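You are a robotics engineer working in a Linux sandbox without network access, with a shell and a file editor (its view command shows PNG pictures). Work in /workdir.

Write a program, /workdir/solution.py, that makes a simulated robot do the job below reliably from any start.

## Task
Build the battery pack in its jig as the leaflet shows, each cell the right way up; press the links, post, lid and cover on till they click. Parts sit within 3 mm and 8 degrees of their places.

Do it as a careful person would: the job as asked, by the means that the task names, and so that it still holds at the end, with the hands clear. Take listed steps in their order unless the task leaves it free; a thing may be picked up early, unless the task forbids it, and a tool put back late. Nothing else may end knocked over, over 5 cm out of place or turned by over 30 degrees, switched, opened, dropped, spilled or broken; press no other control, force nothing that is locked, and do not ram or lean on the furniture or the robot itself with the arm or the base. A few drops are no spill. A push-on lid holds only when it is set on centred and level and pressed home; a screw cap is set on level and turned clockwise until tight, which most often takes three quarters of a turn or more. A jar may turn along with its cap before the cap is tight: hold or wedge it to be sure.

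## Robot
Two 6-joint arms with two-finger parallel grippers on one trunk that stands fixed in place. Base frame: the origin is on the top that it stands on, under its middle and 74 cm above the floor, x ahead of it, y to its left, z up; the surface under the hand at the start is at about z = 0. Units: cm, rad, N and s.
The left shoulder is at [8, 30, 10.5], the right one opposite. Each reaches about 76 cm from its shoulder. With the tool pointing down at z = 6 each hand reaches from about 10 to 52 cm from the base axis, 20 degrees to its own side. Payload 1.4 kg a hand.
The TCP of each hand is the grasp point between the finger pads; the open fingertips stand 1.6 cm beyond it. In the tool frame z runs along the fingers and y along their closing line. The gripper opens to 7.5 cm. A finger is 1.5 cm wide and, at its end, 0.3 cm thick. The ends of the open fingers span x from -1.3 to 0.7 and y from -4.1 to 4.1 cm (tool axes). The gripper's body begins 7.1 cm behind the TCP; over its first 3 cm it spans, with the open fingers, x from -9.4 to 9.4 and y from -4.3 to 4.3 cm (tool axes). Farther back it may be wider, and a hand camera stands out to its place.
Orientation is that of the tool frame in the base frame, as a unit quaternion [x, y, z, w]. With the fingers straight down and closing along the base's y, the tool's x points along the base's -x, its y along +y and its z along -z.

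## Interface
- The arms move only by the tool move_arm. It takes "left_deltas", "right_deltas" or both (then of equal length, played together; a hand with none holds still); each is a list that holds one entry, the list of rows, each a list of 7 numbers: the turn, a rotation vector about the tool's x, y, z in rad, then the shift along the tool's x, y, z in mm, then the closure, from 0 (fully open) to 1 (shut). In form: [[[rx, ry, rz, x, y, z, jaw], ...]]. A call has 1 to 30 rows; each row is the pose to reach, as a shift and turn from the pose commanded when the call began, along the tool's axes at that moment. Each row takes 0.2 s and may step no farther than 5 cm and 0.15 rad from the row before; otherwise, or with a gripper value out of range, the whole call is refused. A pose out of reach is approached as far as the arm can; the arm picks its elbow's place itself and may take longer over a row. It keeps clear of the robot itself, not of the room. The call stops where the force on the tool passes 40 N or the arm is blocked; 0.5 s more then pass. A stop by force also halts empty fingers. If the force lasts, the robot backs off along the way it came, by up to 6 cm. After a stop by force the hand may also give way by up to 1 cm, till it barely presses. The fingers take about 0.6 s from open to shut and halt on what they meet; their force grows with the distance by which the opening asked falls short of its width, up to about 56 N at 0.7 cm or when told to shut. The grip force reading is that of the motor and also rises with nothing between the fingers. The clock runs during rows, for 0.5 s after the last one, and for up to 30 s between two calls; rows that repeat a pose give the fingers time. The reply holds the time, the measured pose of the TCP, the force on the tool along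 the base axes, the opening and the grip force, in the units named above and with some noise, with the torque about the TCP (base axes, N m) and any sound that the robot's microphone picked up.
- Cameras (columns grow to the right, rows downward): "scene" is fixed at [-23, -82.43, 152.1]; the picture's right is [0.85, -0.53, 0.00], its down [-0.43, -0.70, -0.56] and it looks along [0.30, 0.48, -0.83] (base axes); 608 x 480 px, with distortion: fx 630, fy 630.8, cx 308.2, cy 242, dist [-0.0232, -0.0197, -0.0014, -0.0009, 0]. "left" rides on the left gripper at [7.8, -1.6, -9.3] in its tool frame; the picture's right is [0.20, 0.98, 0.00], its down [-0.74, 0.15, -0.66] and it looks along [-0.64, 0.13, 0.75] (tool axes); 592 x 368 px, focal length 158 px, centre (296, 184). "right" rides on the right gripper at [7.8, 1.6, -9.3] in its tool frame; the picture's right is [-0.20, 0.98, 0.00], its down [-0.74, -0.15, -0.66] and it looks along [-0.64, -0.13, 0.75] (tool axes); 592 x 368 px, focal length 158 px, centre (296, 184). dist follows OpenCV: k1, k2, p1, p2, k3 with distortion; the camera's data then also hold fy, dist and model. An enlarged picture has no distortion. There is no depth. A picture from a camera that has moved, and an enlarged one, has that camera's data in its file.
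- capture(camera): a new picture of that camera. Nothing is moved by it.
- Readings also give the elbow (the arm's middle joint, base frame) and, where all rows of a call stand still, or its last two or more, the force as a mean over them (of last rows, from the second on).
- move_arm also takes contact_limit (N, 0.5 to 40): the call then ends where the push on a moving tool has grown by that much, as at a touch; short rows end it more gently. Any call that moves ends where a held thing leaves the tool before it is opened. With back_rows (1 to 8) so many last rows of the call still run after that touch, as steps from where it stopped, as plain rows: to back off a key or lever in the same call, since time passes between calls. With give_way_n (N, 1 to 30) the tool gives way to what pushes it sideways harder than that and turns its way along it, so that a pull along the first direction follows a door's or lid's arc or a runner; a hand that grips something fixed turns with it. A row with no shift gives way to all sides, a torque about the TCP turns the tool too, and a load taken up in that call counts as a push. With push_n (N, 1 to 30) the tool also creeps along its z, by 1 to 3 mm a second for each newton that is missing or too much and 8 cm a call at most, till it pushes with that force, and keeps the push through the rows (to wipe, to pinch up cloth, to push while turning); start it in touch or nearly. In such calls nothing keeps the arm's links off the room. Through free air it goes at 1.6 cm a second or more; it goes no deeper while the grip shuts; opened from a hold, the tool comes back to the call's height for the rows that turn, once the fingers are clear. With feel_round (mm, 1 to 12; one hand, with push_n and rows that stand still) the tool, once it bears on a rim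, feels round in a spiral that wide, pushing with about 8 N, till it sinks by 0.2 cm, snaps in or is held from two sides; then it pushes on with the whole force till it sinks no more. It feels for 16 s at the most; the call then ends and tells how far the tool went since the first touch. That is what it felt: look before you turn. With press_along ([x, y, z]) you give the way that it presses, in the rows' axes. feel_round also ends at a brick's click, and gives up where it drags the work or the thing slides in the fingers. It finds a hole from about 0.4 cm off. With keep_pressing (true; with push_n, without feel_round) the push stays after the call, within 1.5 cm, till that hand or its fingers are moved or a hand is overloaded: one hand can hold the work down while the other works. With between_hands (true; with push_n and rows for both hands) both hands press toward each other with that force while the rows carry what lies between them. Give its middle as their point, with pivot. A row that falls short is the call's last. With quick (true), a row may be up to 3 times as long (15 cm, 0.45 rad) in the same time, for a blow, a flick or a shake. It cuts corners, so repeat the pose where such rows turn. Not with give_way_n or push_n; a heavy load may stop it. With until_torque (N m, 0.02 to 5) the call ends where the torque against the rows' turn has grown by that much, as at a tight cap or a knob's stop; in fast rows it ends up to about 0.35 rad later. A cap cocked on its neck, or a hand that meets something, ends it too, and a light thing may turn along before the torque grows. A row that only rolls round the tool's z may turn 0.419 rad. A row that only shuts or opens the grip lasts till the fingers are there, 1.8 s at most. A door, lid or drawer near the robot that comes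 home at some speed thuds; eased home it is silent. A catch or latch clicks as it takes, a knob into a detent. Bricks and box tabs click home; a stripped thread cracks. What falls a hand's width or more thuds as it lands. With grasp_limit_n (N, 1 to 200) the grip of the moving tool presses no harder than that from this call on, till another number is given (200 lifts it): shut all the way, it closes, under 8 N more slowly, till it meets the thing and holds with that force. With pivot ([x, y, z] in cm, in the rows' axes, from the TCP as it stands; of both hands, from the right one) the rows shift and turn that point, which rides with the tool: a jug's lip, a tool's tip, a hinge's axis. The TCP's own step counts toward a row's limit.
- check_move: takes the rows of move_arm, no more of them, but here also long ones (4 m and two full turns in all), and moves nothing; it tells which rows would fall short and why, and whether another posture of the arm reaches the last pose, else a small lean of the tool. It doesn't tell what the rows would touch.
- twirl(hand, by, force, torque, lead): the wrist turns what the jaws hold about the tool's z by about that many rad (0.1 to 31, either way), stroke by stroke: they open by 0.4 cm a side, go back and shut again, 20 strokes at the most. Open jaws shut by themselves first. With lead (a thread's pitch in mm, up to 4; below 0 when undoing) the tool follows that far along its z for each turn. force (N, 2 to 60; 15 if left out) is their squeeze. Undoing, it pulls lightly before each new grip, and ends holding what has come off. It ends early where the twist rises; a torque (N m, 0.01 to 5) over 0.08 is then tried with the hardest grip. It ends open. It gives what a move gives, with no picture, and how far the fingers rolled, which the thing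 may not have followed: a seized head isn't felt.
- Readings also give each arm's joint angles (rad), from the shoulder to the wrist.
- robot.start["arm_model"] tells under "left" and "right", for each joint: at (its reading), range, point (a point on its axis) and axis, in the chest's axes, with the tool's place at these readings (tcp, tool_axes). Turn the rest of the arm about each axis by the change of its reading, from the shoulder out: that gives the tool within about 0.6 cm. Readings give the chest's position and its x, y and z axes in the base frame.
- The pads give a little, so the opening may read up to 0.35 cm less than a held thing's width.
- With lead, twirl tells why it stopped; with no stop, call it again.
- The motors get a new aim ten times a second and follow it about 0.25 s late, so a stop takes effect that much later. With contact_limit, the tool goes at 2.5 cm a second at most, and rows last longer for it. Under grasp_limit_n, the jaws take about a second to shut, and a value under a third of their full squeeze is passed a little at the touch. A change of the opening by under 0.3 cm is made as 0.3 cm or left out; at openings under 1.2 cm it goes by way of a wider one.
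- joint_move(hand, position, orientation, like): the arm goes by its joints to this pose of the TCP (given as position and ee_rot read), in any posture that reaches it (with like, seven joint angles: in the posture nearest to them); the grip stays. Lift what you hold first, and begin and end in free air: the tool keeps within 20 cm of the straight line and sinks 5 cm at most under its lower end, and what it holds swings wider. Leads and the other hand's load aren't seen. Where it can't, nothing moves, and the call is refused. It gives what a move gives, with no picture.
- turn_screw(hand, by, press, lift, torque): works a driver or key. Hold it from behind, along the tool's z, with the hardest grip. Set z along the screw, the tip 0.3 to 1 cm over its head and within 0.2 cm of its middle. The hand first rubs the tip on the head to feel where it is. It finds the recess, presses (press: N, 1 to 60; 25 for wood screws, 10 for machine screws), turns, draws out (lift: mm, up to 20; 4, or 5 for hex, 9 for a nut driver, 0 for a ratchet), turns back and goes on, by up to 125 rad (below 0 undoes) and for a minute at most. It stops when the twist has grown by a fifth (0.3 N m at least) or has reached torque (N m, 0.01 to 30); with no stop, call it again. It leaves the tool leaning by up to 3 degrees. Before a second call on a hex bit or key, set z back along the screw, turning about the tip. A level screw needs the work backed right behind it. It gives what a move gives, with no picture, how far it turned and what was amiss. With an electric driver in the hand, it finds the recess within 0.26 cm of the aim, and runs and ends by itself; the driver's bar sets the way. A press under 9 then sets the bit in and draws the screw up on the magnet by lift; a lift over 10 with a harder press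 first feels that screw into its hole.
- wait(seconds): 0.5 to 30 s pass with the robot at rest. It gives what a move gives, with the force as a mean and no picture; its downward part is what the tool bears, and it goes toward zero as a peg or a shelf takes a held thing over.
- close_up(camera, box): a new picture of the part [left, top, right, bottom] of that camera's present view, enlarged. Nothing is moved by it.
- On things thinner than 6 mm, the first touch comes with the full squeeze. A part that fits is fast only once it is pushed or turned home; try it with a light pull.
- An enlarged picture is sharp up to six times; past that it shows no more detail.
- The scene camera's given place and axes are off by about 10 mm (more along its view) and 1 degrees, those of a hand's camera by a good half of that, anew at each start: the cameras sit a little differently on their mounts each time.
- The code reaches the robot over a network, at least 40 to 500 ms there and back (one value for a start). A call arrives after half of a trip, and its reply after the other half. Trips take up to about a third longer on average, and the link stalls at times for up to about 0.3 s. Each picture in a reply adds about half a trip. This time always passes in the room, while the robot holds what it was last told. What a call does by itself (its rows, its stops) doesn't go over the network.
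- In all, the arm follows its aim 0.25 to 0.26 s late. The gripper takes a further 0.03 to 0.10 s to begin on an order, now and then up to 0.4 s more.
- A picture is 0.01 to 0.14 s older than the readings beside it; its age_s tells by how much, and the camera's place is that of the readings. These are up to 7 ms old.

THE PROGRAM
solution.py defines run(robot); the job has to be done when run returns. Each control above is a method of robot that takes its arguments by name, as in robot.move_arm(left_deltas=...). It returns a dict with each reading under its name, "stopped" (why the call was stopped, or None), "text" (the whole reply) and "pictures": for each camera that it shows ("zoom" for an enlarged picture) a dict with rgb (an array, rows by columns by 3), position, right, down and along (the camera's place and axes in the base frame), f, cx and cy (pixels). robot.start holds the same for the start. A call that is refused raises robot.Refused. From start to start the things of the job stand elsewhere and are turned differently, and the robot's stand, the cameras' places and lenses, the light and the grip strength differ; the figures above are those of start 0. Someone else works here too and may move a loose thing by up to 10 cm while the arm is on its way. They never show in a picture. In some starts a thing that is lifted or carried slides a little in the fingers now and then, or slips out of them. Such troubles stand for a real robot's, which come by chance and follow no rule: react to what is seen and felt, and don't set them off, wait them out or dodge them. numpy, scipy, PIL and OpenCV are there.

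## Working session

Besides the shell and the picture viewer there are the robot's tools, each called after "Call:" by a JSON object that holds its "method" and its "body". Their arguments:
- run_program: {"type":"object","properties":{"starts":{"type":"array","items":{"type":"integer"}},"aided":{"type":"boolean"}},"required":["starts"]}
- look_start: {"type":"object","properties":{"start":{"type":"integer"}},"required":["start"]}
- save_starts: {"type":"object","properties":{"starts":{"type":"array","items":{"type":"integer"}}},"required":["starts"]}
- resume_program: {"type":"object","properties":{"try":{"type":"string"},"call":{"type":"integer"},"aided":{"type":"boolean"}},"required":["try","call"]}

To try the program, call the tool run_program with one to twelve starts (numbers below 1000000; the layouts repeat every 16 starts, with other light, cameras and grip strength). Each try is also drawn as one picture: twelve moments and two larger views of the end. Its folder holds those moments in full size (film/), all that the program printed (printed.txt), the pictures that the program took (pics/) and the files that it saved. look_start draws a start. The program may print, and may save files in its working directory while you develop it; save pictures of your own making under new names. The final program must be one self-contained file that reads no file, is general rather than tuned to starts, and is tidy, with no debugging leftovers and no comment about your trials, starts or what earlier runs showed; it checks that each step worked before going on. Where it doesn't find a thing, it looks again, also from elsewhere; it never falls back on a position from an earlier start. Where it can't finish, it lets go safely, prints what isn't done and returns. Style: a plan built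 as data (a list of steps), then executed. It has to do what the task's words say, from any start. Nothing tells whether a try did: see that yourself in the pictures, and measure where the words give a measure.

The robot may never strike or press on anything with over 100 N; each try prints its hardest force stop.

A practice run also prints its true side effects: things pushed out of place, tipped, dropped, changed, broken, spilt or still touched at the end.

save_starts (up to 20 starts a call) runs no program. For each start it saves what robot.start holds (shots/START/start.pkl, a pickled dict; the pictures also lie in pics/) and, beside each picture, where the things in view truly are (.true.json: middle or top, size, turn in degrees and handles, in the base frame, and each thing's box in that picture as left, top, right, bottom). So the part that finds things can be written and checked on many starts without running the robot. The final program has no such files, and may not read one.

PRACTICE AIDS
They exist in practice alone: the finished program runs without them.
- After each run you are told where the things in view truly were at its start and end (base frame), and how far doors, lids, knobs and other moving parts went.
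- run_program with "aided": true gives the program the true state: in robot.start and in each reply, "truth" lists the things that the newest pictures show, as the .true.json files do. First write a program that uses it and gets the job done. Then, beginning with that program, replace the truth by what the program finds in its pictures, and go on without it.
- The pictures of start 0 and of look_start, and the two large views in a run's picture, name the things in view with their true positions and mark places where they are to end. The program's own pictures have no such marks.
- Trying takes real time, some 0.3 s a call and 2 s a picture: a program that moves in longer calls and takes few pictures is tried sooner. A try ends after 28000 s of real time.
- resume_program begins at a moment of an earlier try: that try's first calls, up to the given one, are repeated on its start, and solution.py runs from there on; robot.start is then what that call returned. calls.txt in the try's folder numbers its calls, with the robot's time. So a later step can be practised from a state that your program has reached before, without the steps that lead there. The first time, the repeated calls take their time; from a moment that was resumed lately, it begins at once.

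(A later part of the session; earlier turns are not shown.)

```bash
cd /workdir && cat src/e_arm.py src/g_ground.py
```

```text
# ---------------------------------------------------------------- arms and things

# An arm's errors, as likely sizes: its foot's pose, joint offsets, play, the TCP, the camera's mount.
FOOT, OFFSETS, PLAY, TIP, MOUNT = slice(0, 6), slice(6, 12), slice(12, 18), slice(18, 21), slice(21, 27)
ARM_DOUBT = np.r_[[0.02] * 3, [0.7] * 3, [0.03] * 6, 0.0025, [0.0015] * 2, [0.003] * 3, 0.08, 0.02, 0.08,
                  [0.006] * 3, [0.55] * 3]
# How far each joint trails its command, and a stir in the plane that swells and dies away.
FRICTION = np.array([4, 13, 6.5, 3.5, 4, 5.5]) / 1000
STIR = np.sin(np.linspace(0.4, PI, 17)) * np.array([np.cos(1.15 * np.arange(17)), np.sin(1.15 * np.arange(17))])


class Arm:
    """One arm. Poses given to it are true poses; it turns them into the robot's own by its errors."""

    def __init__(self, robot, side):
        self.robot, self.side = robot, side
        self.errors, self.slots = np.zeros(len(ARM_DOUBT)), None
        self.closure, self.clicked, self.held, self.width = 0.0, False, None, 0.0
        self.balance = self.table = None
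        self.note(robot.start)
        self.aim = self.joints_at_look = self.joints

    def note(self, reply):
        pose = shift(*reply[self.side + "_position"])
        pose[:3, :3] = Rotation.from_quat(reply[self.side + "_ee_rot"]).as_matrix()
        self.joints = backward(self.side, pose)
        self.gap, self.push = reply[self.side + "_finger_gap"], reply[self.side + "_ft_force"][Z]

    def dropped(self):
        return self.held is not None and self.gap < 0.4

    def correct(self, step):
        self.errors += step

    def foot(self, errors):
        return shoulder(self.side) @ nudge(errors[..., FOOT]) @ inverse(shoulder(self.side))

    def axis(self):
        return (self.foot(self.errors) @ shoulder(self.side))[:2, 3]

    def place(self, joints=None, errors=None):
        """The true pose of the tool."""
        joints = self.joints if joints is None else joints
        errors = self.errors if errors is None else errors
        tool = forward(self.side, joints + errors[..., OFFSETS] + errors[..., PLAY])
        return self.foot(errors) @ tool @ shift(*errors[..., TIP].T)

    def distance(self, pose):
        """How far the tool is from a pose; height counts less."""
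        return length((self.place() - pose)[:3, 3] * [1, 1, 0.45])

    def mount(self, errors=None):
        return camera_mount(self.side) @ nudge((self.errors if errors is None else errors)[..., MOUNT])

    def eye(self, joints=None):
        return self.place(joints) @ self.mount()

    def joints_for(self, poses):
        own = inverse(self.foot(self.errors)) @ poses @ shift(*-self.errors[TIP])
        return backward(self.side, own) - self.errors[OFFSETS] - self.errors[PLAY]

    def play(self, rows, **options):
        """Commands rows of joint angles; tells whether it got to the end without a touch."""
        for first in range(0, len(rows), 30):
            some = rows[first:first + 30]
            steps = offset(forward(self.side, self.aim), forward(self.side, some)) * [1, 1, 1, 10, 10, 10]
            deltas = [step + [self.closure] for step in steps.tolist()]
            try:
                reply = self.robot.move_arm(**{self.side + "_deltas": [deltas]}, **options)
            except self.robot.Refused as refusal:
                raise Trouble(refusal) from None
            self.note(reply)
            self.clicked |= any(sound in reply["text"].partition("heard:")[2] for sound in ("click", "snap"))
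            stopped, short = reply["stopped"] or "", " short" in reply["text"]
            self.aim = self.joints if stopped or short else some[-1]
            if "as much as was asked" in stopped:
                return False
            if stopped or self.dropped():
                raise Trouble(stopped or f"the {self.held.kind.name} has left the fingers")
            if short and self.distance(self.place(some[-1])) > 1:
                raise Trouble("the arm fell short")
        return True

    def spaced(self, path, pace):
        """Rows along a path of joint angles (a function of 0 to 1), easing in and out."""
        for count in itertools.count(2):
            share = np.linspace(0, 1, count)
            rows = path((share - 0.1 * np.sin(2 * PI * share))[:, None])
            poses = forward(self.side, rows)
            steps = offset(poses[:-1], poses[1:])
            if length(steps[:, :3]).max() < 0.11 and length(steps[:, 3:]).max() < pace:
                return rows[1:]

    def line(self, joints, pose, pace):
        start = self.place(joints)
        step = offset(start, pose)
        return self.spaced(lambda share: self.joints_for(start @ nudge(share * step)), pace)

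    def lead(self, rows, free=True, **options):
        """Moves through rows with each joint's command ahead of it by its friction. In free air, what
        is left over at the end tells how far the arm stands off its command."""
        if np.abs(self.aim - self.joints).max() > 0.04:
            self.relax()
        ahead, commands = self.aim - self.joints, []
        for before, row in zip([self.joints, *rows], rows):
            ahead = np.clip(ahead + 5 * (row - before), -FRICTION, FRICTION)
            commands.append(row + ahead)
        arrived = self.play(np.array(commands), **options)
        if arrived and free:
            self.aim = self.aim + 0.6 * (self.joints - rows[-1])
        return arrived

    def follow(self, stations):
        """Goes by the joints from station to station."""
        self.lead(np.concatenate([self.spaced(lambda share: start + share * (end - start), 3.6)
                                  for start, end in zip([self.joints, *stations], stations)]))

    def slide(self, pose, pace=1.0, **options):
        """Goes in a straight line; tells whether it got there."""
        return self.lead(self.line(self.joints, pose, pace), **options)

    def feel_down(self, pose):
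        """Goes down to a pose, unless it touches something; a first light touch may be no more than friction."""
        return any(self.slide(pose, contact_limit=limit) or self.place()[Z, 3] - pose[Z, 3] < 0.4
                   for limit in (9, 12, 15))

    def reach(self, pose, within):
        """Goes to a pose, and again while it is farther off than that; tells whether it came near."""
        for _ in range(4):
            if self.distance(pose) > within:
                self.slide(pose)
        return self.distance(pose) < 2 * within

    def rise(self, height):
        self.slide(shift(z=height) @ self.place())

    def lean(self, pose, stir=0.0):
        """Aims at a pose beyond what the tool touches, and stirs round it that far."""
        rows = self.line(self.aim, pose, 0.4)
        self.play(np.r_[rows, self.joints_for(shift(*stir * STIR) @ pose)] if stir else rows)

    def relax(self):
        start, end = self.aim, self.joints
        self.play(self.spaced(lambda share: start + share * (end - start), 1.0))

    def open_to(self, gap):
        closure = float(np.clip(1 - gap / FULL_GAP, 0, 1))
        if closure != self.closure:
            self.closure = closure
            self.play(self.aim[None])


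class Thing:
    """A thing on the bench. Its pose is in its holder's axes (a hand, or the thing that it is built
    onto), or the table's; it is None while the thing has to be looked for. A thing that has fallen onto
    others lies askew."""

    def __init__(self, kind):
        self.kind, self.shape = kind, kind.shape
        self.pose = self.holder = self.slots = None
        self.askew = False

    @property
    def loose(self):
        return bool(self.kind.grasps) and self.holder is None

    def place(self):
        return self.pose if self.holder is None else self.holder.place() @ self.pose

    def middle(self):
        return carry(self.place(), self.shape.middle[None])[0]

    def correct(self, step):
        if self.pose is not None:
            self.pose = self.pose @ nudge(step)


def doubt(pose, turns, shifts):
    """The spread of a pose in its own axes, for likely turns and shifts along the axes that it is given in."""
    back = np.kron(np.eye(2), pose[:3, :3].T) * np.r_[turns, shifts]
    return back @ back.T


class Belief:
    """A Kalman filter over the errors of the arms and the poses of the things."""

    def __init__(self, arms, things):
        self.members, size = [*arms, *things], 0
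        for member in self.members:
            count = len(ARM_DOUBT) if member in arms else 6
            member.slots, size = np.arange(size, size + count), size + count
        self.spread = np.zeros((size, size))
        for arm in arms:
            self.restart(arm, np.diag(ARM_DOUBT ** 2))

    def restart(self, member, spread):
        self.spread[member.slots] = self.spread[:, member.slots] = 0
        self.loosen(member, spread)

    def loosen(self, member, spread):
        self.spread[np.ix_(member.slots, member.slots)] += spread

    def forget_play(self, arm):
        """The farther an arm has gone since its last look, the less is known about its play."""
        way = length(arm.joints - arm.joints_at_look)
        kept = 0.85 * math.exp(-way / 0.4) if way > 1e-4 else 1.0
        slots, arm.joints_at_look = arm.slots[PLAY], arm.joints
        arm.errors[PLAY] *= kept
        self.spread[slots] *= kept
        self.spread[:, slots] *= kept
        self.spread[slots, slots] += (1 - kept ** 2) * ARM_DOUBT[PLAY] ** 2

    def expect(self, arm, thing):
        """The thing's pose for the arm's camera, how that hangs on the state, and its spread."""
        tiny, world = 1e-5, thing.place()
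        seen = inverse(arm.eye()) @ world
        errors = arm.errors + tiny * np.eye(len(ARM_DOUBT))
        tools = arm.place() if thing.holder is arm else arm.place(errors=errors)
        slopes = np.zeros((6, len(self.spread)))
        slopes[:, arm.slots] = offset(seen, inverse(tools @ arm.mount(errors)) @ world).T / tiny
        member = thing
        while isinstance(member, Thing) and member.slots is not None:
            place = member.place()
            slopes[:, member.slots] = offset(world, place @ nudge(tiny * np.eye(6)) @ inverse(place) @ world).T / tiny
            member = member.holder
        radius, sight = thing.shape.radius, inverse(seen)[:3, 3] - thing.shape.middle
        spread = slopes @ self.spread @ slopes.T + np.diag([(0.001 + 0.01 / radius) ** 2] * 3 + [1e-4] * 3)
        spread[3:, 3:] += np.outer(sight, sight) * (0.0005 + 0.008 / radius) ** 2
        return seen, slopes, spread

    def learn(self, slopes, spread, step, information):
        prior = np.linalg.inv(spread)
        gain = self.spread @ slopes.T @ prior
        self.spread -= gain @ (spread - np.linalg.inv(prior + information)) @ gain.T
        self.spread = (self.spread + self.spread.T) / 2
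        for member in self.members:
            member.correct(gain[member.slots] @ step)


# ---------------------------------------------------------------- free space

CORNER, EXTENT = np.array([-15, -100]), (95, 200)
SQUARES = grid(*map(np.arange, EXTENT)) + CORNER + 0.5
TALL, LOW = 25, 6
TUCKED_RADIUS, TUCKED_HEIGHT = 22, 17
FINE, NEAR, WIDE = range(3)
# Boxes as (front, middle, half width, top): those that the robot keeps round the arms' feet, the mast's
# foot and the mast, and the whole plate under each arm.
FRAME = np.array([[8.1, 30, 9.8, 4.33], [8.1, -30, 9.8, 4.33], [3.5, 0, 3.2, 3.5], [1.6, 0, 1.0, 99]])
PLATES = {side: np.array([[8.1, 30 * sign, 11.8, 5.5]]) for side, sign in SIDES.items()}


def distances(arms, spots):
    """How far spots on the table are from each arm's axis."""
    return length(spots[:, None] - np.array([arm.axis() for arm in arms]))


class Ground:
    """How high unknown things may stand on each square of the table: no higher than where a camera saw past."""

    def __init__(self, arms):
        self.heights = np.where(distances(arms, SQUARES).min(1) < TUCKED_RADIUS + 12, TUCKED_HEIGHT - 6, TALL)
        self.pictures = []

    def carve(self, things):
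        for arm, joints, picture in self.pictures:
            eye = arm.eye(joints)
            table = cv2.medianBlur(np.uint8(picture.off_table < 3), 5) > 0
            known = picture.mask([(thing.shape.solids, inverse(eye) @ thing.place()) for thing in things], 4)
            bare, low = (cv2.erode(np.uint8(mask & ~picture.covered), disc(2)) > 0 for mask in (table, table | known))
            for level in range(0, TALL, 3):
                points = carry(inverse(eye), np.c_[SQUARES, np.full(len(SQUARES), level)])
                pixels = picture.project(points)
                shown = picture.inside(pixels) & (points[:, Z] > 1) & (eye[Z, 3] - level > 0.3 * length(points))
                free = shown & (bare if level < LOW else low)[picture.index(pixels)]
                self.heights[free] = np.minimum(self.heights[free], level)
        self.pictures = []


class Relief:
    """The heights of all that stands on the table, by the millimetre, grown by a fine, a near and a wide margin.
    What is unknown is taken to end that much sooner than the cameras have shown."""

    def __init__(self, ground, arms, things, daring):
        ground.carve(things)
        bodies = [carry(thing.place(), solid.corners) for thing in things for solid in thing.shape.solids]
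        layer = np.zeros(np.multiply(EXTENT, 10), np.uint8)
        for corners in sorted(bodies, key=lambda corners: corners[:, Z].max()):
            hull = cv2.convexHull(np.int32((corners[:, :2] - CORNER) * 10)[:, ::-1].copy())
            cv2.fillConvexPoly(layer, hull, round(10 * corners[:, Z].max()))
        ground.heights[cv2.dilate(layer[5::10, 5::10].copy(), disc(2)).ravel() > 0] = 0
        self.bare = cv2.erode(np.uint8(ground.heights == 0).reshape(EXTENT), disc(3)).ravel() > 0
        unknown = ground.heights * (ground.heights > LOW) * (distances(arms, SQUARES).min(1) > 10)
        unknown = cv2.erode(np.uint8(unknown).reshape(EXTENT), disc(daring)).ravel()
        mast = length(SQUARES - np.mean([arm.axis() for arm in arms], 0) + [6, 0]) < 5.5 - 0.3 * daring
        unknown = np.uint8(np.where(mast, TALL, unknown)).reshape(EXTENT)
        layer, self.layers = np.maximum(layer, np.kron(unknown, np.full((10, 10), 10, np.uint8))), []
        for margin in (1, 4, 10):
            layer = cv2.dilate(layer, disc(margin))
            self.layers.append(layer)

    def room(self, points, margin):
        """How far the lowest of some points stays above what is under it."""
        layer = self.layers[margin]
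        index = np.clip(((points[..., :2] - CORNER) * 10).astype(int), 0, np.subtract(layer.shape, 1))
        return (points[..., Z] - layer[index[..., 0], index[..., 1]] / 10).min(-1)


def finger_points():
    shares = np.linspace(0, 1, 4)[:, None, None]
    outlines = [solid.outlines for solid in finger_solids(1, -6.3)]
    rings = np.concatenate([low + shares * (high - low) for low, high in outlines])
    return np.concatenate([rings.reshape(-1, 3)] + [rings[:, side] + share * (rings[:, side + 1] - rings[:, side])
                                                    for side in (0, 2) for share in (0.25, 0.5, 0.75)])


FINGER_POINTS = finger_points()
BODY_POINTS = np.r_[grid(np.linspace(-9.4, 0.9, 7), np.linspace(-4.3, 4.3, 5), [-6.3]),
                    grid([-9.4, -4.4, 0.9], [-4.3, 0, 4.3], [-9, -12, -16]),
                    grid([4, 7.3, 9.7], [-2.9, 0, 2.9], [-9.6, -12.5])]


def spread_fingers(gaps):
    return FINGER_POINTS + np.sign(FINGER_POINTS) * [0, 1, 0] * (np.reshape(gaps, (-1, 1, 1)) - 1) / 2


def hand_points(arm, joints, gaps):
    """Points on the fingers, and on the gripper's body, the camera and the wrist."""
    tools, gaps = arm.place(joints), np.reshape(gaps, (-1, 1, 1))
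    body = BODY_POINTS + np.sign(BODY_POINTS) * [0, 1, 0] * np.maximum(gaps / 2 - 1.3, 0) * (BODY_POINTS[:, Z:] > -7)
    elbow, pitch, wrist = (pose[:, :3, 3] for pose in arm.foot(arm.errors) @ np.array(links(arm.side, joints)[:3]))
    forearm = np.stack([wrist, pitch, 0.7 * pitch + 0.3 * elbow], 1) - [0, 0, 3.5]
    forearm[..., Z] += TALL * (forearm[..., Z] > TUCKED_HEIGHT + 4)
    return carry(tools, spread_fingers(gaps)), np.concatenate([carry(tools, body), forearm], 1)


def column_room(side, joints, points):
    """How far groups of points, in the robot's own axes, stay from an arm's foot, shoulder and upper arm."""
    hub = (shoulder(side) @ spin(Z, joints[..., 0]) @ shift(2))[..., None, :3, 3]
    upper = unit(links(side, joints)[0][..., None, :3, 3] - hub)
    along = np.clip(((points - hub) * upper).sum(-1, keepdims=True), 0, UPPER_ARM)
    foot = np.hypot(length(points[..., :2] - shoulder(side)[:2, 3]), np.maximum(points[..., Z] - 5, 0))
    return np.min([foot - 3.8, length(points - hub) - 4.5, length(points - hub - along * upper) - 2.4], (0, -1))


def box_room(boxes, points):
    """How far groups of points, in the robot's own axes, stay from boxes of its frame."""
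    x, y, z = np.moveaxis(points[..., None], -2, 0)
    beyond = np.stack([x - boxes[:, 0], np.abs(y - boxes[:, 1]) - boxes[:, 2], z - boxes[:, 3]])
    return (np.linalg.norm(np.maximum(beyond, 0), axis=0) + np.minimum(beyond.max(0), 0)).min((-1, -2))


def own_room(arm, joints, gaps):
    """How far the hand stays from where the robot would stop it short of itself."""
    tools = forward(arm.side, joints)
    fingers, body = carry(tools, spread_fingers(gaps)), carry(tools, np.r_[
        grid(np.linspace(-9.4, -0.2, 5), np.linspace(-4.8, 4.8, 5), [-7.1, -9, -12]),
        carry(camera_mount(arm.side), grid([-1.6, 0, 1.6], [-2, 0, 2], [-0.2, 0.6]))])
    return np.min([column_room(arm.side, joints, np.concatenate([fingers, body], 1)) - 0.5,
                   box_room(FRAME, fingers) - 1.6, box_room(FRAME, body) - 2.0], 0)
```

```bash
cd /workdir && cat src/h_planner.py
```

```text
# ---------------------------------------------------------------- planning

OPEN_TO_TAKE, OPEN_TO_LEAVE = 1.5, 0.6
RETREAT = 3.0
STOP_COST = 5.0
MOST_FAILURES = 6
PARKED = -0.55


@dataclass
class Goal:
    """Where a part is to end, and how far above that it may be let go."""
    pose: np.ndarray
    drops: tuple = (0.0,)


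@dataclass
class Move:
    """An arm's next errand: to take a thing, or to leave it at a pose (final, or a stop on the way)."""
    arm: Arm
    thing: Thing
    grasp: Grasp
    tool: np.ndarray
    target: np.ndarray = None
    drop: float = 0.0
    final: bool = False


def above(tool, height):
    """The pose from which the fingers come down: straight above, but square to their closing line."""
    way = unit(EYE[Z, :3] - tool[..., Z, Y, None] * tool[..., :3, Y])
    return shift(*np.moveaxis(height * way, -1, 0)) @ tool


def raised(arm, joints, height):
    """A posture lifted till the tool is that high: straight up as far as that goes, then by the shoulder
    or, from close to the arm's axis, toward the tucked posture."""
    pose = arm.place(joints)
    for posture in arm.joints_for(shift(z=np.linspace(0, max(height - pose[Z, 3], 0), 12)) @ pose):
        if joint_room(posture) < min(0.1, joint_room(joints) - 1e-6):
            break
        joints = posture
    if length(pose[:2, 3] - arm.axis()) > TUCKED_RADIUS:
        postures = joints - np.outer(np.arange(0, min(1.0, joints[1] - LOWEST[1] - 0.1), 0.01), np.eye(6)[1])
    else:
        postures = np.linspace(joints, np.r_[tucked(arm, heading_of(arm, joints))[:5], joints[5]], 40)
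    high = arm.place(postures)[:, Z, 3] > height - 0.01
    return postures[high.argmax() if high.any() else -1]


def tucked(arm, heading):
    return backward(arm.side, over_table(arm.side, heading, TUCKED_RADIUS, TUCKED_HEIGHT))


def heading_of(arm, joints):
    return float(np.clip(-SIDES[arm.side] * joints[0], -1.3, 1.25))


def swung(arm, joints):
    """The same posture, turned away from the mast."""
    return np.r_[-SIDES[arm.side] * min(heading_of(arm, joints), 0.8), joints[1:]]


class Planner:
    """Chooses arms, grasps, stops and routes for the bench as it is known just now.
    The more daring it is, the closer it comes to the robot and the less it opens the fingers."""

    def __init__(self, arms, relief, failures, daring):
        self.arms, self.relief, self.failures = arms, relief, failures
        self.slack, self.opening = 0.12 * daring, OPEN_TO_TAKE - 0.15 * daring

    def robot_room(self, arm, joints, gaps, points):
        """How far the hand stays from its own arm and from the other, which is parked."""
        other = self.arms[arm is self.arms[0]]
        points = carry(inverse(other.foot(other.errors)), points)
        return np.min([own_room(arm, joints, gaps), column_room(other.side, tucked(other, PARKED), points) - 2.0,
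                       box_room(PLATES[other.side], points) - 0.2], 0)

    def tool_costs(self, arm, tools, gaps, lift):
        """How awkward each tool pose is, coming down from that far above; infinite where it will not do."""
        costs = np.full(tools.shape[:-2], np.inf)
        some = (np.abs(tools[..., Z, Y]) < 0.48) & (tools[..., Z, Z] < -0.3)
        joints = arm.joints_for(np.stack([tools[some], above(tools[some], lift)]))
        room = joint_room(joints).min(0)
        some[some], joints, room = room > 0.07, joints[:, room > 0.07], room[room > 0.07]
        if not some.any():
            return costs
        tools, gaps = tools[some], np.broadcast_to(gaps, some.shape)[some]
        fingers, body = hand_points(arm, joints[0], gaps)
        under, aside = self.relief.room(fingers, FINE), np.full(len(gaps), np.inf)
        close = (distances(self.arms, tools[:, :2, 3]).min(1) < 20) | (tools[:, X, 3] < 12)
        if close.any():
            points = np.concatenate([fingers[close], body[close]], 1)
            aside[close] = np.min([self.robot_room(arm, each, gaps[close], points) for each in joints[:, close]], 0)
        failed = sum(length(tools[:, :3] * [8, 8, 8, 1] - move.tool[:3] * [8, 8, 8, 1]).max(1) < 2
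                     for move in self.failures if move.arm is arm)
        clear = (under > -0.1) & (aside > -self.slack) & (self.relief.room(body, NEAR) > 0.8)
        costs[some] = (np.where(clear & (failed < MOST_FAILURES), 0, np.inf)
                       + 30 * np.maximum(0.17 - under, 0) + 0.7 * (self.relief.room(fingers, NEAR) < 0.12)
                       + 4 * np.maximum(1.0 - aside, 0) ** 2 + np.clip(2.3 - self.relief.room(body, WIDE), 0, 2)
                       + 40 * np.maximum(0.3 - room, 0) ** 2 + 4 * (1 + tools[:, Z, Z]) + 0.5 * failed ** 2
                       + 10 * tools[:, Z, Y] ** 2)
        return costs

    def fits(self, arm, tool, gap):
        return np.isfinite(self.tool_costs(arm, tool[None], gap, RETREAT)[0])

    def hold_costs(self, holds, twins, poses, openings=None, lift=RETREAT):
        """For each pose of a part and each hold (an arm and a grasp): the least cost, and the tool's pose for it."""
        costs, tools, openings = [], [], openings or [self.opening]
        for arm, some in itertools.groupby(holds, key=lambda hold: hold[0]):
            chosen = [grasp for _, grasp in some]
            options = poses[:, None, None] @ twins[:, None] @ np.array([grasp.pose for grasp in chosen])
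            widths = np.array([grasp.width for grasp in chosen])
            each = np.max([self.tool_costs(arm, options, widths + opening, lift) for opening in openings], 0)
            costs.append(each.min(1))
            tools.append(np.take_along_axis(options, each.argmin(1)[:, None, :, None, None], 1)[:, 0])
        return np.concatenate(costs, 1), np.concatenate(tools, 1)

    def hover(self, kind, pose):
        """How far above this pose a part is clear of all around it."""
        return max(0.9 - self.relief.room(carry(pose, np.r_[kind.shape.corners, kind.shape.spots]) * [1, 1, 0], NEAR)
                   - carry(pose, kind.shape.corners)[:, Z].min(), 1.2)

    def stops(self, kind, rests):
        """Groups of poses on free table at which a part can be set down, one group for each spot."""
        reach = distances(self.arms, SQUARES).min(1)
        spots = SQUARES[self.relief.bare & (reach < 48) & (reach > 16) & (SQUARES[:, X] > 14)]
        around = grid(*[np.linspace(-1, 1, 13)] * 2, [0])
        around = around[length(around) <= 1] * (kind.shape.radius + 0.5)
        spots = spots[self.relief.room(np.c_[spots, np.zeros(len(spots))][:, None] + around, WIDE) == 0]
        lies, groups = np.concatenate([kind.turned(rest) for rest in rests]), []
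        while len(spots):
            spot = spots[np.argmin(distances(self.arms, spots).max(1))]
            spots = spots[length(spots - spot) > (6 if len(lies) > 2 else 3.5)]
            groups.append(shift(*spot) @ lies)
        return groups

    def stop_move(self, arm, stops):
        """The cheapest of these stops for the thing that an arm holds, if one will do."""
        grasp = Grasp(inverse(arm.held.pose), arm.width, 0)
        costs, tools = self.hold_costs([(arm, grasp)], arm.held.kind.twins, stops)
        if np.isfinite(costs.min()):
            return Move(arm, arm.held, grasp, tools[costs.argmin(), 0], stops[costs.argmin()])

    def any_stop(self, arm):
        """A move that rids an arm of what it holds, if need be from a little above the table."""
        stops = np.concatenate(self.stops(arm.held.kind, arm.held.kind.rests) or [[EYE]])
        for drop in (0.0, 0.5, 1.0):
            move = self.stop_move(arm, shift(z=drop) @ stops)
            if move:
                return move
        raise Trouble("there is no room on the table")

    def next_move(self, things, goal):
        """The first move on the cheapest way for one of these like things to the goal, if there is a way."""
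        kind, held = things[0].kind, isinstance(things[0].holder, Arm)
        holds = [(arm, grasp) for arm in self.arms for grasp in kind.grasps]
        twins, few_twins = kind.twins, kind.twins[::3 if kind.round else 1]
        if held:
            arm = things[0].holder
            holds.append((arm, Grasp(inverse(things[0].pose), arm.width, 0)))
            taking, take_tools = np.r_[[np.inf] * (len(holds) - 1), 0][None], None
        else:
            places = np.array([thing.place() for thing in things])
            taking, take_tools = self.hold_costs(holds, twins, places)
        own = np.array([grasp.cost for _, grasp in holds])
        lift = max(self.hover(kind, goal.pose) - min(goal.drops), RETREAT)
        ends = [self.hold_costs(holds, twins, shift(z=[drop]) @ goal.pose, (0, OPEN_TO_LEAVE),
                                max(lift - drop, RETREAT)) for drop in goal.drops]
        ending = np.concatenate([costs + drop for (costs, _), drop in zip(ends, goal.drops)])
        to_go = ending.min(0)
        for rests, bearable in ((kind.rests[:kind.parks], STOP_COST + 1), (kind.rests, 8 * STOP_COST)):
            groups = self.stops(kind, rests) if len(rests) and (taking + own + to_go).min() > bearable else []
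            if groups:
                stops = np.concatenate(groups)
                stopping = np.concatenate([self.hold_costs(holds, few_twins, group)[0] for group in groups])
                regrasps = np.where(np.arange(len(holds)) < len(holds) - held, own, np.inf)
                for _ in range(4):
                    by_stop = stopping + STOP_COST + (stopping + regrasps + to_go).min(1, keepdims=True)
                    to_go = np.minimum(to_go, by_stop.min(0))
        totals = taking + own + to_go
        which, hold = np.unravel_index(totals.argmin(), totals.shape)
        if not np.isfinite(totals.min()):
            return None
        arm, grasp = holds[hold]
        if not held:
            return Move(arm, things[which], grasp, take_tools[which, hold])
        if ending[:, hold].min() == to_go[hold]:
            end = ending[:, hold].argmin()
            return Move(arm, things[0], grasp, ends[end][1][0, hold], goal.pose, goal.drops[end], True)
        return self.stop_move(arm, stops[by_stop[:, hold].argmin()][None])

    def route_cost(self, arm, stations):
        """How much of a route passes close to something; infinite if it passes too close."""
        joints = np.concatenate([np.linspace(start, end, int(np.abs(end - start).max() / 0.025) + 2)
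                                 for start, end in zip(stations, stations[1:])])
        points = list(hand_points(arm, joints, arm.gap))
        if arm.held:
            points.append(carry(arm.place(joints) @ arm.held.pose, arm.held.shape.corners))
        points = np.concatenate(points, 1)
        near, wide = (self.relief.room(points, margin) for margin in (NEAR, WIDE))
        aside = self.robot_room(arm, joints, arm.gap, points)
        if near.min() < 0.6 or aside.min() < -0.6 - self.slack:
            return np.inf
        return np.clip(2 - np.minimum(wide, aside), 0, 2).sum() + 0.01 * len(joints)

    def route(self, arm, end):
        """Stations from where the arm is to a posture: up, across and down, or else first swung away from the
        mast, or drawn in close to its own axis."""
        start = arm.joints
        routes = [[raised(arm, start, height), raised(arm, end, height)] for height in (11, 14, 17, 21)]
        routes += [[first, swung(arm, first), swung(arm, last), last] for first, last in routes] + [
            [first, tucked(arm, heading_of(arm, first)), tucked(arm, heading_of(arm, last)), last]
            for first, last in routes[1:3]]
        costs = [self.route_cost(arm, stations) + 0.1 * number for number, stations in enumerate(routes)]
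        if not np.isfinite(min(costs)):
            raise Trouble("the way is blocked")
        stations = [start, *routes[np.argmin(costs)], end]
        return [one for before, one in zip(stations, stations[1:]) if np.abs(one - before).max() > 1e-6] or [end]
```

```bash
cd /workdir && cat src/i_skills.py src/j_plan.py
```

```text
# ---------------------------------------------------------------- doing the work

# Looks over the bench, as (heading, radius, height, roll): the ring is always taken, the rest while things are missing.
RING = [(heading, TUCKED_RADIUS, TUCKED_HEIGHT, 0) for heading in (1.25, 0.65, 0.05, -0.55)]
FARTHER = [(0.95, 32, 15, 0), (0.35, 32, 15, 0), (-0.25, 32, 15, 0), (-0.85, 28, 15, 0),
           (0.1, 38, 14, 1.5), (0.7, 38, 14, -1.5), (0.9, 22, 17, 1.7), (-0.2, 22, 17, -1.7)]
INWARD = [(heading, 17, 12.5, 0, -0.22) for heading in (1.2, 0.6, 0.0, -0.6)]
# Where a part that sticks on its way in is tried next, aside from its line.
PECKS = [(0, 0), (0, 0), (0.17, 0), (-0.17, 0), (0, 0.17), (0, -0.17),
         (0.2, 0.2), (-0.2, -0.2), (0.2, -0.2), (-0.2, 0.2)]
ATTEMPTS, MOST_DARING = 40, 5
HARDEST_PUSH = 33


@dataclass
class Step:
    """Sets a part on its seat, a pose in the axes of the thing that takes it. At the entered height over
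    its seat it is past every rim; it is then pressed till it clicks, or let go at one of the drops."""
    name: str
    kind: Kind
    onto: Kind
    seat: np.ndarray
    entered: float
    clicks: bool = False
    drops: tuple = (0.0,)


def nearest_twin(kind, pose, grip, tool):
    """Of the tool poses that hold a part at this pose, the one most like a given one."""
    options = pose @ kind.twins @ grip
    return options[length(offset(tool, options)[:, :3]).argmin()]


class Builder(Sight):
    """Carries out steps."""

    def __init__(self, robot):
        super().__init__(robot)
        self.ground = Ground(self.arms)
        self.failures, self.daring, self.just_put = [], 0, None
        self.looks = [(arm, look) for looks in (FARTHER, INWARD, RING) for arm in self.arms[::-1] for look in looks]

    def planner(self, wanted=None):
        """A planner for the bench as it is; a wanted thing that lies askew is not in its own way."""
        standing = [thing for thing in self.known()
                    if not isinstance(thing.holder, Arm) and not (thing is wanted and thing.askew)]
        return Planner(self.arms, Relief(self.ground, self.arms, standing, self.daring), self.failures, self.daring)

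    def park(self, arm):
        if np.abs(arm.joints - tucked(arm, PARKED)).max() > 0.1:
            arm.follow(self.planner().route(arm, tucked(arm, PARKED)))

    def travel(self, arm, joints):
        for other in self.arms:
            if other is not arm:
                self.park(other)
        arm.follow(self.planner().route(arm, joints))

    def view(self, arm):
        """Takes in all that the camera shows: landmarks, things that have gone, things that were missing."""
        picture = self.picture(arm)
        self.ground.pictures.append((arm, arm.joints, picture))
        ranges = {thing: length(thing.middle() - arm.eye()[:3, 3]) for thing in self.known()}
        for thing, distance in ranges.items():
            if thing.kind is not CELL and distance < 60 and self.in_view(arm, picture, thing)[0] > 0.5:
                if not self.tied(arm):
                    self.look(arm, thing)
                elif not thing.kind.grasps and distance < 45:
                    self.look(arm, thing, picture)
        if self.tied(arm):
            for thing in [thing for thing, distance in ranges.items() if thing.loose and distance < 30]:
                share, paint = self.in_view(arm, picture, thing)
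                if share > 0.7 and paint < 0.1:
                    self.find_again(arm, thing)
            self.discover(arm, picture)

    def look_again(self, spot):
        """Lines up every look of both arms, first those toward a spot."""
        looks = [(arm, look) for arm in self.arms for look in RING + FARTHER + INWARD]
        middles = [carry(over_table(arm.side, *look), np.array([[-9, 0, look[2]]]))[0] for arm, look in looks]
        self.looks = [looks[index] for index in np.argsort(length(middles - spot * [1, 1, 0]))]

    def lose(self, thing):
        self.look_again(thing.middle())
        thing.pose = thing.holder = None

    def find_again(self, arm, thing):
        """Measures a loose thing afresh; it counts as missing if it is not about where it was."""
        pose, middle, picture = thing.pose, thing.middle(), self.close_picture(arm, thing, 1.0)
        thing.pose = None
        if not self.identify(arm, picture, thing, middle, self.at_work, pose):
            self.look_again(middle)
        return thing.pose is not None

    def begin(self):
        for arm in self.arms:
            arm.follow([tucked(arm, PARKED / 2)])
        for arm in self.arms[::-1]:
            self.calibrate(arm)
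            arm.open_to(0)
            for heading, *_ in RING:
                arm.follow([tucked(arm, heading)])
                self.view(arm)
        self.search(*KINDS)
        self.at_work = True

    def search(self, *kinds):
        """Works through the looks that are lined up while a thing of these kinds is missing."""
        for _ in range(len(self.looks)):
            if not any(self.missing(kind) for kind in kinds):
                return
            arm, look = self.looks.pop(0)
            with contextlib.suppress(Trouble):
                arm.open_to(0)
                self.travel(arm, backward(arm.side, over_table(arm.side, *look)))
                self.view(arm)

    def take(self, move):
        """Picks a thing up, unless a look from above shows that the plan no longer fits."""
        arm, thing, grasp = move.arm, move.thing, move.grasp
        opening = grasp.width + self.planner().opening
        arm.open_to(min(arm.gap, opening))
        self.travel(arm, raised(arm, arm.joints_for(move.tool), move.tool[Z, 3] + 7))
        arm.open_to(opening)
        self.view(arm)
        if thing.pose is None or length(thing.middle() - move.tool[:3, 3]) > thing.shape.radius + 3:
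            return
        if not self.find_again(arm, thing):
            return self.view(arm)
        tool = nearest_twin(thing.kind, thing.place(), grasp.pose, move.tool)
        step = offset(move.tool, tool)
        if length(step[:3]) > 0.4 or length(step[3:]) > 3 or not self.planner(thing).fits(arm, tool, opening):
            return
        arm.follow([arm.joints_for(above(tool, RETREAT))])
        if not (arm.feel_down(tool) and arm.reach(tool, 0.16)):
            raise Trouble(f"the fingers met something on their way to the {thing.kind.name}")
        arm.open_to(0)
        if abs(arm.gap - grasp.width) > 0.5:
            arm.open_to(opening)
            raise Trouble(f"the fingers missed the {thing.kind.name}")
        slip = nudge(offset(arm.place(), tool) * [0, 1, 0, 1, 0, 1])
        arm.held, arm.width = thing, grasp.width
        thing.holder, thing.pose, thing.askew = arm, slip @ inverse(grasp.pose), False
        arm.rise(RETREAT)
        self.look_in_hand(arm)

    def look_in_hand(self, arm):
        """Measures how the held thing sits in the fingers, between which it may have slid and turned."""
        self.refit(arm, arm.held, arm.held.pose,
                   [((0.02, turn, 0.02), (way, 0.05, way)) for turn, way in ((0.05, 0.2), (0.15, 0.45), (0.4, 0.9))])

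    @staticmethod
    def let_go(arm):
        arm.held = None
        arm.relax()
        arm.open_to(arm.width + OPEN_TO_LEAVE)
        arm.rise(RETREAT)

    def set_down(self, move):
        """Leaves the held thing on the table."""
        arm, thing = move.arm, move.thing
        self.travel(arm, arm.joints_for(shift(z=RETREAT) @ move.tool))
        self.look_in_hand(arm)
        tool = nearest_twin(thing.kind, move.target, inverse(thing.pose), move.tool)
        arm.slide(shift(z=0.6) @ tool)
        arm.slide(shift(z=-0.25) @ tool, pace=0.3, free=False)
        self.lay(thing, tool @ thing.pose)
        self.let_go(arm)

    def look_at_pack(self, arm, holder):
        """Measures the thing that takes a part or, if that is hidden, the one under it; tells whether it could.
        A hand that leans far over sees the base by the links on it."""
        if holder.holder:
            self.belief.loosen(holder, np.diag([0.001] * 3 + [0.02] * 3) ** 2)
        landmarks = [link for link in self.all(LINK) if link.holder is holder and arm.place()[Z, Z] > -0.75]
        seen = [self.look(arm, link) for link in landmarks] + [self.look(arm, holder, edges=0.52)]
        return any(seen) or (holder.holder and self.look_at_pack(arm, holder.holder))

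    def insert(self, move, step):
        """Lines the held part up over its seat, guides it in and presses it home, unless a look from
        above shows that the plan no longer fits."""
        arm, thing, holder = move.arm, move.thing, self.one(step.onto)
        hover = self.planner().hover(thing.kind, move.target)
        self.travel(arm, arm.joints_for(shift(z=hover - move.drop) @ move.tool))
        if not self.look_at_pack(arm, holder):
            raise Trouble(f"the {holder.kind.name} does not show clearly")
        self.look_in_hand(arm)
        seat = nearest_twin(thing.kind, holder.place() @ step.seat, inverse(thing.pose), move.tool)
        if length(offset(move.tool, shift(z=move.drop) @ seat) / [0.1, 0.1, 0.1, 0.5, 0.5, 0.5]) > 1:
            return
        arm.clicked = False
        goal = step.entered if step.clicks else move.drop + 0.12
        if not self.guide_in(arm, seat, hover - 0.5, goal, step.entered) or (step.clicks and not self.press(arm, seat)):
            arm.slide(shift(z=hover) @ seat)
            raise Trouble(f"the {thing.kind.name} does not go home")
        self.just_put = move
        self.settle(thing, step)
        self.let_go(arm)

    def settle(self, thing, step):
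        """Takes a thing to be on its seat."""
        thing.holder, thing.askew = self.one(step.onto), False
        self.unsure(thing, step.seat, (0.005,) * 3, (0.03,) * 3)

    def guide_in(self, arm, seat, height, goal, enough):
        """Brings the held part down from one height over its seat to the goal, or at least deep enough.
        Where it sticks, it is lifted a little and tried a bit aside."""
        for aside in PECKS:
            line = shift(*aside) @ seat
            arm.slide(shift(z=height) @ line)
            arm.reach(shift(z=height) @ line, 0.1)
            height = self.ease_down(arm, line, goal, enough)
            if arm.clicked or height <= max(goal, enough):
                return True
            height += 0.5
        return False

    @staticmethod
    def ease_down(arm, seat, goal, enough):
        """Lowers the held part with a light push and a stir where it sticks; gives the height that it came to."""
        stalls, height = 0, arm.place()[Z, 3] - seat[Z, 3]
        while height > goal and stalls < 1 + (height > enough) and not arm.clicked:
            before, lower = height, shift(z=max(height - 0.8, goal - 0.25)) @ seat
            if stalls:
                arm.lean(lower, stir=0.4)
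            else:
                arm.slide(lower, pace=0.4, free=False)
            height = arm.place()[Z, 3] - seat[Z, 3]
            stalls = 0 if before - height > 0.3 else stalls + 1
        return height

    @staticmethod
    def press(arm, seat):
        """Pushes down harder and harder; tells whether something clicked."""
        for depth in np.arange(0.6, 9, 0.6):
            if arm.clicked or arm.push > HARDEST_PUSH:
                break
            arm.lean(shift(z=-depth) @ seat)
        return arm.clicked

    def inspect(self, arm, thing, step):
        """Checks that a part sits on its seat; if not, it counts as loose again."""
        arm.follow([raised(arm, arm.joints, self.just_put.tool[Z, 3] + RETREAT + 3)])
        self.just_put = None
        self.look_at_pack(arm, thing.holder)
        sighting = self.refit(arm, thing, step.seat, [((0.015,) * 3, (0.05, 0.05, way)) for way in (0.2, 1.2)])
        if not step.clicks and sighting.paint < -0.2:
            self.lose(thing)
            raise Trouble(f"the {thing.kind.name} is not where it was put")
        if not step.clicks and sighting.good and (thing.pose - step.seat)[Z, 3] > min(step.entered, 0.8):
            self.lay(thing, thing.place(), askew=True)
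            raise Trouble(f"the {thing.kind.name} sits too high")
        self.settle(thing, step)

    def candidates(self, step):
        """What could serve for a step: the thing in hand, else one that is in the seat's way, else all loose ones."""
        held = [arm.held for arm in self.arms if arm.held]
        if held:
            return held
        self.search(step.kind, step.onto)
        if self.missing(step.onto):
            return []
        loose = [thing for thing in self.known() if thing.kind is step.kind and thing.loose]
        seat = self.one(step.onto).place() @ step.seat
        return [thing for thing in loose if length((thing.place() - seat)[:2, 3]) < 1.5] or loose

    def rethink(self, step, things):
        """With no way in sight, tries again with more daring; then also starts over with the parts."""
        self.failures, self.daring = [], self.daring + 1
        if self.daring > MOST_DARING:
            raise Hopeless(f"no way was found to get the {step.kind.name} to its place")
        if not things:
            self.look_again(np.array([30, 0, 0]))
        for thing in things if self.daring % 2 == 0 else []:
            if thing.loose:
                self.lose(thing)
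            else:
                self.set_down(self.planner().any_stop(thing.holder))

    def choose(self, things, goal):
        """The next move, if there is one: first for a thing that lies askew, as it may be in the way of others."""
        for thing in things:
            move = thing.askew and self.planner(thing).next_move([thing], goal)
            if move:
                return move
        return self.planner().next_move(things, goal)

    def advance(self, step):
        """Makes one move toward a step's end; tells whether the step is done."""
        if self.just_put:
            self.inspect(self.just_put.arm, self.just_put.thing, step)
            return True
        things, holder = self.candidates(step), self.one(step.onto)
        for thing in things:
            seated = alike(step.kind, thing.place(), holder.place() @ step.seat, 0.14, 0.3)
            if seated and thing.loose and not step.clicks:
                self.settle(thing, step)
                return True
        move = things and self.choose(things, Goal(holder.place() @ step.seat, step.drops))
        if not move:
            self.rethink(step, things)
            return False
        held = move.arm.held
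        try:
            if move.target is None:
                self.take(move)
            elif move.final:
                self.insert(move, step)
            else:
                self.set_down(move)
        except Trouble:
            self.failures += [move] * (1 if move.arm.dropped() else 2)
            raise
        self.failures += [move] * (move.arm.held is held)
        return False

    def recover(self):
        """Takes stock after some trouble, and draws the hands back from the work."""
        for arm in self.arms:
            if arm.dropped():
                self.lose(arm.held)
                arm.held = None
            arm.relax()
            if arm.place()[Z, 3] < 10:
                if not arm.held and arm.closure == 1:
                    arm.open_to(arm.gap + OPEN_TO_LEAVE)
                arm.follow([raised(arm, arm.joints, arm.place()[Z, 3] + RETREAT)])

    def accomplish(self, step):
        self.failures, self.daring, troubled = [], 0, False
        for _ in range(ATTEMPTS):
            try:
                if troubled:
                    self.recover()
                troubled = False
                if self.advance(step):
                    return
            except Trouble as trouble:
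                print(f"{step.name}: {trouble}")
                troubled = True
        raise Hopeless("too many tries")

    def finish(self):
        """Sets down whatever is still held, and parks both arms."""
        for arm in self.arms:
            with contextlib.suppress(Trouble):
                self.recover()
                if arm.held:
                    self.set_down(self.planner().any_stop(arm))
        for arm in self.arms:
            with contextlib.suppress(Trouble):
                self.park(arm)


# ---------------------------------------------------------------- the plan

HOLE_FLOOR, CELL_TOP = 0.3, 4.6
PLUS_UP = [hole for number, hole in enumerate(HOLES) if number % 4 in (1, 2)]
MINUS_UP = [hole for hole in HOLES if hole not in PLUS_UP]
CELL_DROPS = (0.0, 1.45, 1.8)

PLAN = [
    Step("base into the jig", BASE, JIG, shift(z=0.4), entered=0.35),
    Step("heat sensor into its hole", SENSOR, BASE, shift(*SENSOR_HOLE, 1.2), entered=1.0, drops=(0.0, 0.7)),
    *[Step(f"plus-up cell {number}", CELL, BASE, shift(*hole, HOLE_FLOOR), entered=1.9, drops=CELL_DROPS)
      for number, hole in enumerate(PLUS_UP, 1)],
    *[Step(f"minus-up cell {number}", CELL, BASE, shift(*hole, CELL_TOP) @ FLIPPED, entered=1.9, drops=CELL_DROPS)
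      for number, hole in enumerate(MINUS_UP, 1)],
    *[Step(f"link {number}", LINK, BASE, shift(*fin, CELL_TOP), entered=0.45, clicks=True)
      for number, fin in enumerate(LINK_FINS, 1)],
    Step("terminal post", POST, BASE, shift(*POST_FIN, CELL_TOP), entered=0.45, clicks=True),
    Step("lid", LID, BASE, shift(z=2.4), entered=0.4, clicks=True),
    Step("contact cover", COVER, LID, shift(*POST_FIN, 4.85), entered=0.6, clicks=True),
]


def run(robot):
    builder, to_do = Builder(robot), list(PLAN)
    try:
        builder.begin()
        while to_do:
            builder.accomplish(to_do[0])
            to_do.pop(0)
    except (Trouble, Hopeless, robot.Refused) as trouble:
        print(f"Stopped: {trouble}. Not done: {', '.join(step.name for step in to_do)}.")
    builder.finish()
```

```bash
cd /workdir && cat src/d_vision.py
```

```text
# ---------------------------------------------------------------- vision

# For each paint: its palest and deepest tint (log of red and of blue over green), the
# scatter of the tint, and the range of its log brightness against the table's.
PAINTS = {
    "teal": ((-0.55, -0.07), (-1.5, -0.12), 0.07, (-2.2, 0.5)),
    "green": ((-0.45, -0.55), (-0.85, -0.8), 0.1, (-1.8, 0.5)),
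    "wood": ((0.2, -0.33), (0.36, -0.7), 0.04, (-1.0, 0.7)),
    "yellow": ((0.18, -0.7), (0.27, -2.1), 0.045, (-1.3, 0.7)),
    "orange": ((0.4, -0.55), (0.68, -1.5), 0.06, (-1.2, 0.6)),
    "red": ((0.6, -0.08), (1.6, -0.25), 0.1, (-1.6, 0.4)),
    "steel": ((0.0, 0.02), (-0.04, 0.14), 0.04, (-0.9, 0.5)),
    "metal": ((-0.03, 0.05), (0.15, -0.04), 0.07, (-1.2, 1.2)),
    "shiny": ((-0.03, 0.03), (0.17, -0.3), 0.06, (-1.0, 1.2)),
    "white": ((0.0, 0.0), (0.04, -0.14), 0.04, (0.0, 1.2)),
    "black": ((0.0, 0.02), (-0.06, -0.03), 0.06, (-3.0, -0.2)),
    "hole": ((0.0, 0.0), (-0.6, -0.1), 0.15, (-4.0, -1.4)),
}
RANDOM = np.random.default_rng(0)


def disc(radius):
    return cv2.getStructuringElement(cv2.MORPH_ELLIPSE, (2 * int(radius) + 1,) * 2)


def tints(rgb):
    logs = np.log(cv2.GaussianBlur(rgb.astype(np.float32), (0, 0), 0.7) + 6)
    return np.dstack([logs[..., 0] - logs[..., 1], logs[..., 2] - logs[..., 1], logs.mean(2)])


def paint_distance(tint, pale, deep, spread, brightness):
    along = np.float32(deep) - np.float32(pale)
    away = tint[..., :2] - np.float32(pale)
    away -= np.clip(away @ along / (along @ along + 1e-9), 0, 1)[..., None] * along
    outside = tint[..., 2] - np.clip(tint[..., 2], *brightness)
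    return np.sqrt((away[..., 0] ** 2 + away[..., 1] ** 2) / spread ** 2 + (outside / 0.12) ** 2)


class Picture:
    """One picture of a hand camera; all poses given to it are in the camera's axes."""

    def __init__(self, data, balance, table):
        self.rgb, self.focal = data["rgb"], data["f"]
        self.centre = np.array([data["cx"], data["cy"]]) - 0.5
        self.size = np.array(self.rgb.shape[1::-1])
        self.smooth = cv2.GaussianBlur(self.rgb.astype(np.float32), (0, 0), 0.7)
        self.tint = tints(self.rgb) - np.float32(balance)
        self.off_table = paint_distance(self.tint, table * 0.85, table * 1.3, 0.04, (-1.4, 0.6))
        self.covered = np.zeros(self.rgb.shape[:2], bool)
        self.scores = {}

    def project(self, points):
        return self.focal * points[..., :2] / np.maximum(points[..., 2:], 0.5) + self.centre

    def rays(self, pixels):
        return np.c_[(pixels - self.centre) / self.focal, np.ones(len(pixels))]

    def inside(self, pixels, border=0):
        return ((pixels >= border) & (pixels <= self.size - 1 - border)).all(-1)

    def index(self, pixels):
        pixels = np.clip(np.rint(pixels), 0, self.size - 1).astype(int)
        return pixels[..., 1], pixels[..., 0]

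    def mask(self, placed, grow=0):
        """The pixels that groups of solids at their poses take up."""
        mask = np.zeros(self.rgb.shape[:2], np.uint8)
        for solids, pose in placed:
            for solid in solids:
                corners = carry(pose, solid.corners)
                if (corners[:, 2] > 1).any():
                    hull = cv2.convexHull(np.rint(self.project(corners)).astype(np.int32))
                    cv2.fillConvexPoly(mask, hull, 1)
                    cv2.polylines(mask, [hull], True, 1, 1 + 2 * int(grow))
        return mask > 0

    def without(self, placed):
        """The same picture with some more solids covered."""
        rest = copy.copy(self)
        rest.covered = self.covered | self.mask(placed)
        return rest

    def score(self, paint):
        """From 1 where a pixel shows this paint to -1 where it does not."""
        if paint not in self.scores:
            distance = paint_distance(self.tint, *PAINTS[paint])
            self.scores[paint] = np.clip(np.minimum(3, self.off_table) - distance, -1, 1)
        return self.scores[paint]

    def paint_match(self, shape, poses, chosen=slice(None)):
        """For each pose, the area in pixels that shows the right paint less the area that does not,
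        and the whole area in view. A shape's rarer paints count more."""
        spots, paints = carry(poses, shape.spots[chosen]), shape.paints[chosen]
        normals = shape.normals[chosen] @ np.swapaxes(poses[..., :3, :3], -1, -2)
        pixels = self.project(spots)
        rows, columns = self.index(pixels)
        area = np.maximum(-(spots * normals).sum(-1), 0) / np.maximum(spots[..., 2], 2) ** 3
        area *= shape.spot_area * self.focal ** 2 * (self.inside(pixels) & ~self.covered[rows, columns])
        match = whole = np.zeros(poses.shape[:-2])
        for paint in set(paints):
            some = paints == paint
            weight = area[..., some] * (1 if paint == shape.solids[0].paint else 2)
            match = match + (weight * self.score(paint)[rows[..., some], columns[..., some]]).sum(-1)
            whole = whole + weight.sum(-1)
        return match, whole

    def climb(self, shape, poses, steps, chosen=slice(None), tries=48, rounds=9):
        """Random search from each pose for the best match of paint; steps holds, for each, a matrix
        that turns unit noise into a likely nudge."""
        count = np.arange(len(poses))
        noise = np.zeros((len(poses), 6))
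        scale = 30 / max(self.paint_match(shape, poses, chosen)[1].max(), 30)
        for size in np.geomspace(1.3, 0.06, rounds):
            trial = noise[:, None] + size * RANDOM.normal(size=(len(poses), tries, 6)) * (np.arange(tries) > 0)[:, None]
            moved = poses[:, None] @ nudge(trial @ np.swapaxes(steps, 1, 2))
            match = self.paint_match(shape, moved, chosen)[0]
            best = (match * scale - 0.25 * (trial ** 2).sum(-1)).argmax(1)
            noise = trial[count, best]
        return moved[count, best], match[count, best]

    def blur(self, shape, pose, spread):
        """By how many pixels the shape's corners may be off, for this spread of its pose."""
        corners = shape.corners[::7]
        moved = self.project(carry(pose @ nudge(0.1 * np.linalg.cholesky(spread).T), corners))
        return 10 * np.sqrt((length(moved - self.project(carry(pose, corners))) ** 2).sum(0).mean())

    @staticmethod
    def unhidden(shape, pose, points, others, itself=True):
        seen = ~shape.hides(points, inverse(pose)[:3, 3]) if itself else np.ones(len(points), bool)
        for other, other_pose in others:
            back = inverse(other_pose)
            seen[seen] = ~other.hides(carry(back @ pose, points[seen]), back[:3, 3], 0.01)
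        return seen

    def outline(self, shape, pose, others, spacing=4.0):
        """Points along the shape's visible edges, with the edges' directions."""
        edges = shape.edges
        toward = inverse(pose)[:3, 3] - edges[:, :3]
        one, other = (toward * edges[:, 6:9]).sum(1) > 0, (toward * edges[:, 9:12]).sum(1) > 0
        edges = edges[(one != other) | (one & (edges[:, 12] > 0))]
        spans = length(self.project(carry(pose, edges[:, 3:6])) - self.project(carry(pose, edges[:, :3])))
        ends = np.r_[0, np.cumsum(np.minimum(spans, 1500))]
        marks = np.arange(spacing / 2, ends[-1], spacing)
        index = np.searchsorted(ends, marks) - 1
        along = edges[index, 3:6] - edges[index, :3]
        points = edges[index, :3] + ((marks - ends[index]) / np.diff(ends)[index])[:, None] * along
        pixels = self.project(carry(pose, points))
        keep = self.inside(pixels, 4) & ~self.covered[self.index(pixels)]
        keep[keep] = self.unhidden(shape, pose, points[keep], others)
        return points[keep], unit(along[keep])

    def nearest_edges(self, pixels, across, reach):
        """How far across each pixel the likeliest edge lies, and how clear it is (0 to 1)."""
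        steps = np.arange(-reach - 1, reach + 1.01, 0.5)
        lines = pixels[:, None] + steps[:, None] * across[:, None]
        along = across[:, None, ::-1] * [-1, 1]
        profile = sum(cv2.remap(self.smooth, np.float32(lines + k * along), None, cv2.INTER_LINEAR,
                                borderMode=cv2.BORDER_REPLICATE) for k in (-1.5, 0, 1.5)) / 3
        change = profile[:, 2:] - profile[:, :-2]
        grey = change.mean(2, keepdims=True)
        slope = np.sqrt(grey[..., 0] ** 2 + 2 * ((change - grey) ** 2).sum(2))
        slope *= np.clip(np.sqrt(100 / (profile[:, 1:-1].mean(2) + 1)), 1, 1.7)
        before, here, after, steps = slope[:, :-2], slope[:, 1:-1], slope[:, 2:], steps[2:-2]
        merit = ((here >= before) & (here > after)) * np.minimum(here, 25) * np.exp(-(steps / reach) ** 2)
        best = np.arange(len(pixels)), merit.argmax(1)
        bend = np.minimum(before[best] - 2 * here[best] + after[best], -1e-6)
        clarity = np.clip((here[best] - 3) / 7, 0, 1) * (merit[best] > 0)
        return steps[best[1]] + np.clip(0.25 * (before[best] - after[best]) / bend, -0.5, 0.5), clarity

    def fit(self, shape, pose, expected, spread, others=()):
        """Draws the shape's edges onto the picture's, from a pose near by. Gives the pose, what the
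        picture tells about it (an information matrix) and the share of the edges that were met."""
        prior = np.linalg.inv(spread)
        for turn, reach in enumerate((9, 7, 5, 4, 3, 2.5, 2, 2)):
            if turn % 3 == 0:
                points, along = self.outline(shape, pose, others)
            if len(points) < 12:
                return pose, np.zeros((6, 6)), 0.0
            pixels = self.project(carry(pose, points))
            across = unit(self.project(carry(pose, points + 0.01 * along)) - pixels)[:, ::-1] * [1, -1]
            distance, clarity = self.nearest_edges(pixels, across, reach)
            targets, scale = pixels + across * distance[:, None], max(0.9, reach / 2.5)
            for _ in range(3):
                seen = carry(pose, points)
                miss = ((self.project(seen) - targets) * across).sum(1)
                pull = np.c_[across, -(across * seen[:, :2]).sum(1) / seen[:, 2]] * self.focal / seen[:, 2:]
                pull = pull @ pose[:3, :3]
                slopes = np.c_[np.cross(points, pull), pull]
                weights = 0.3 * clarity / (scale * (1 + (miss / scale) ** 2)) ** 2
                information = slopes.T @ (slopes * weights[:, None])
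                push = slopes.T @ (weights * miss) + prior @ offset(expected, pose)
                pose = pose @ nudge(-np.linalg.solve(information + prior, push))
        return pose, information, float((clarity * (np.abs(miss) < 1.1)).mean())
```

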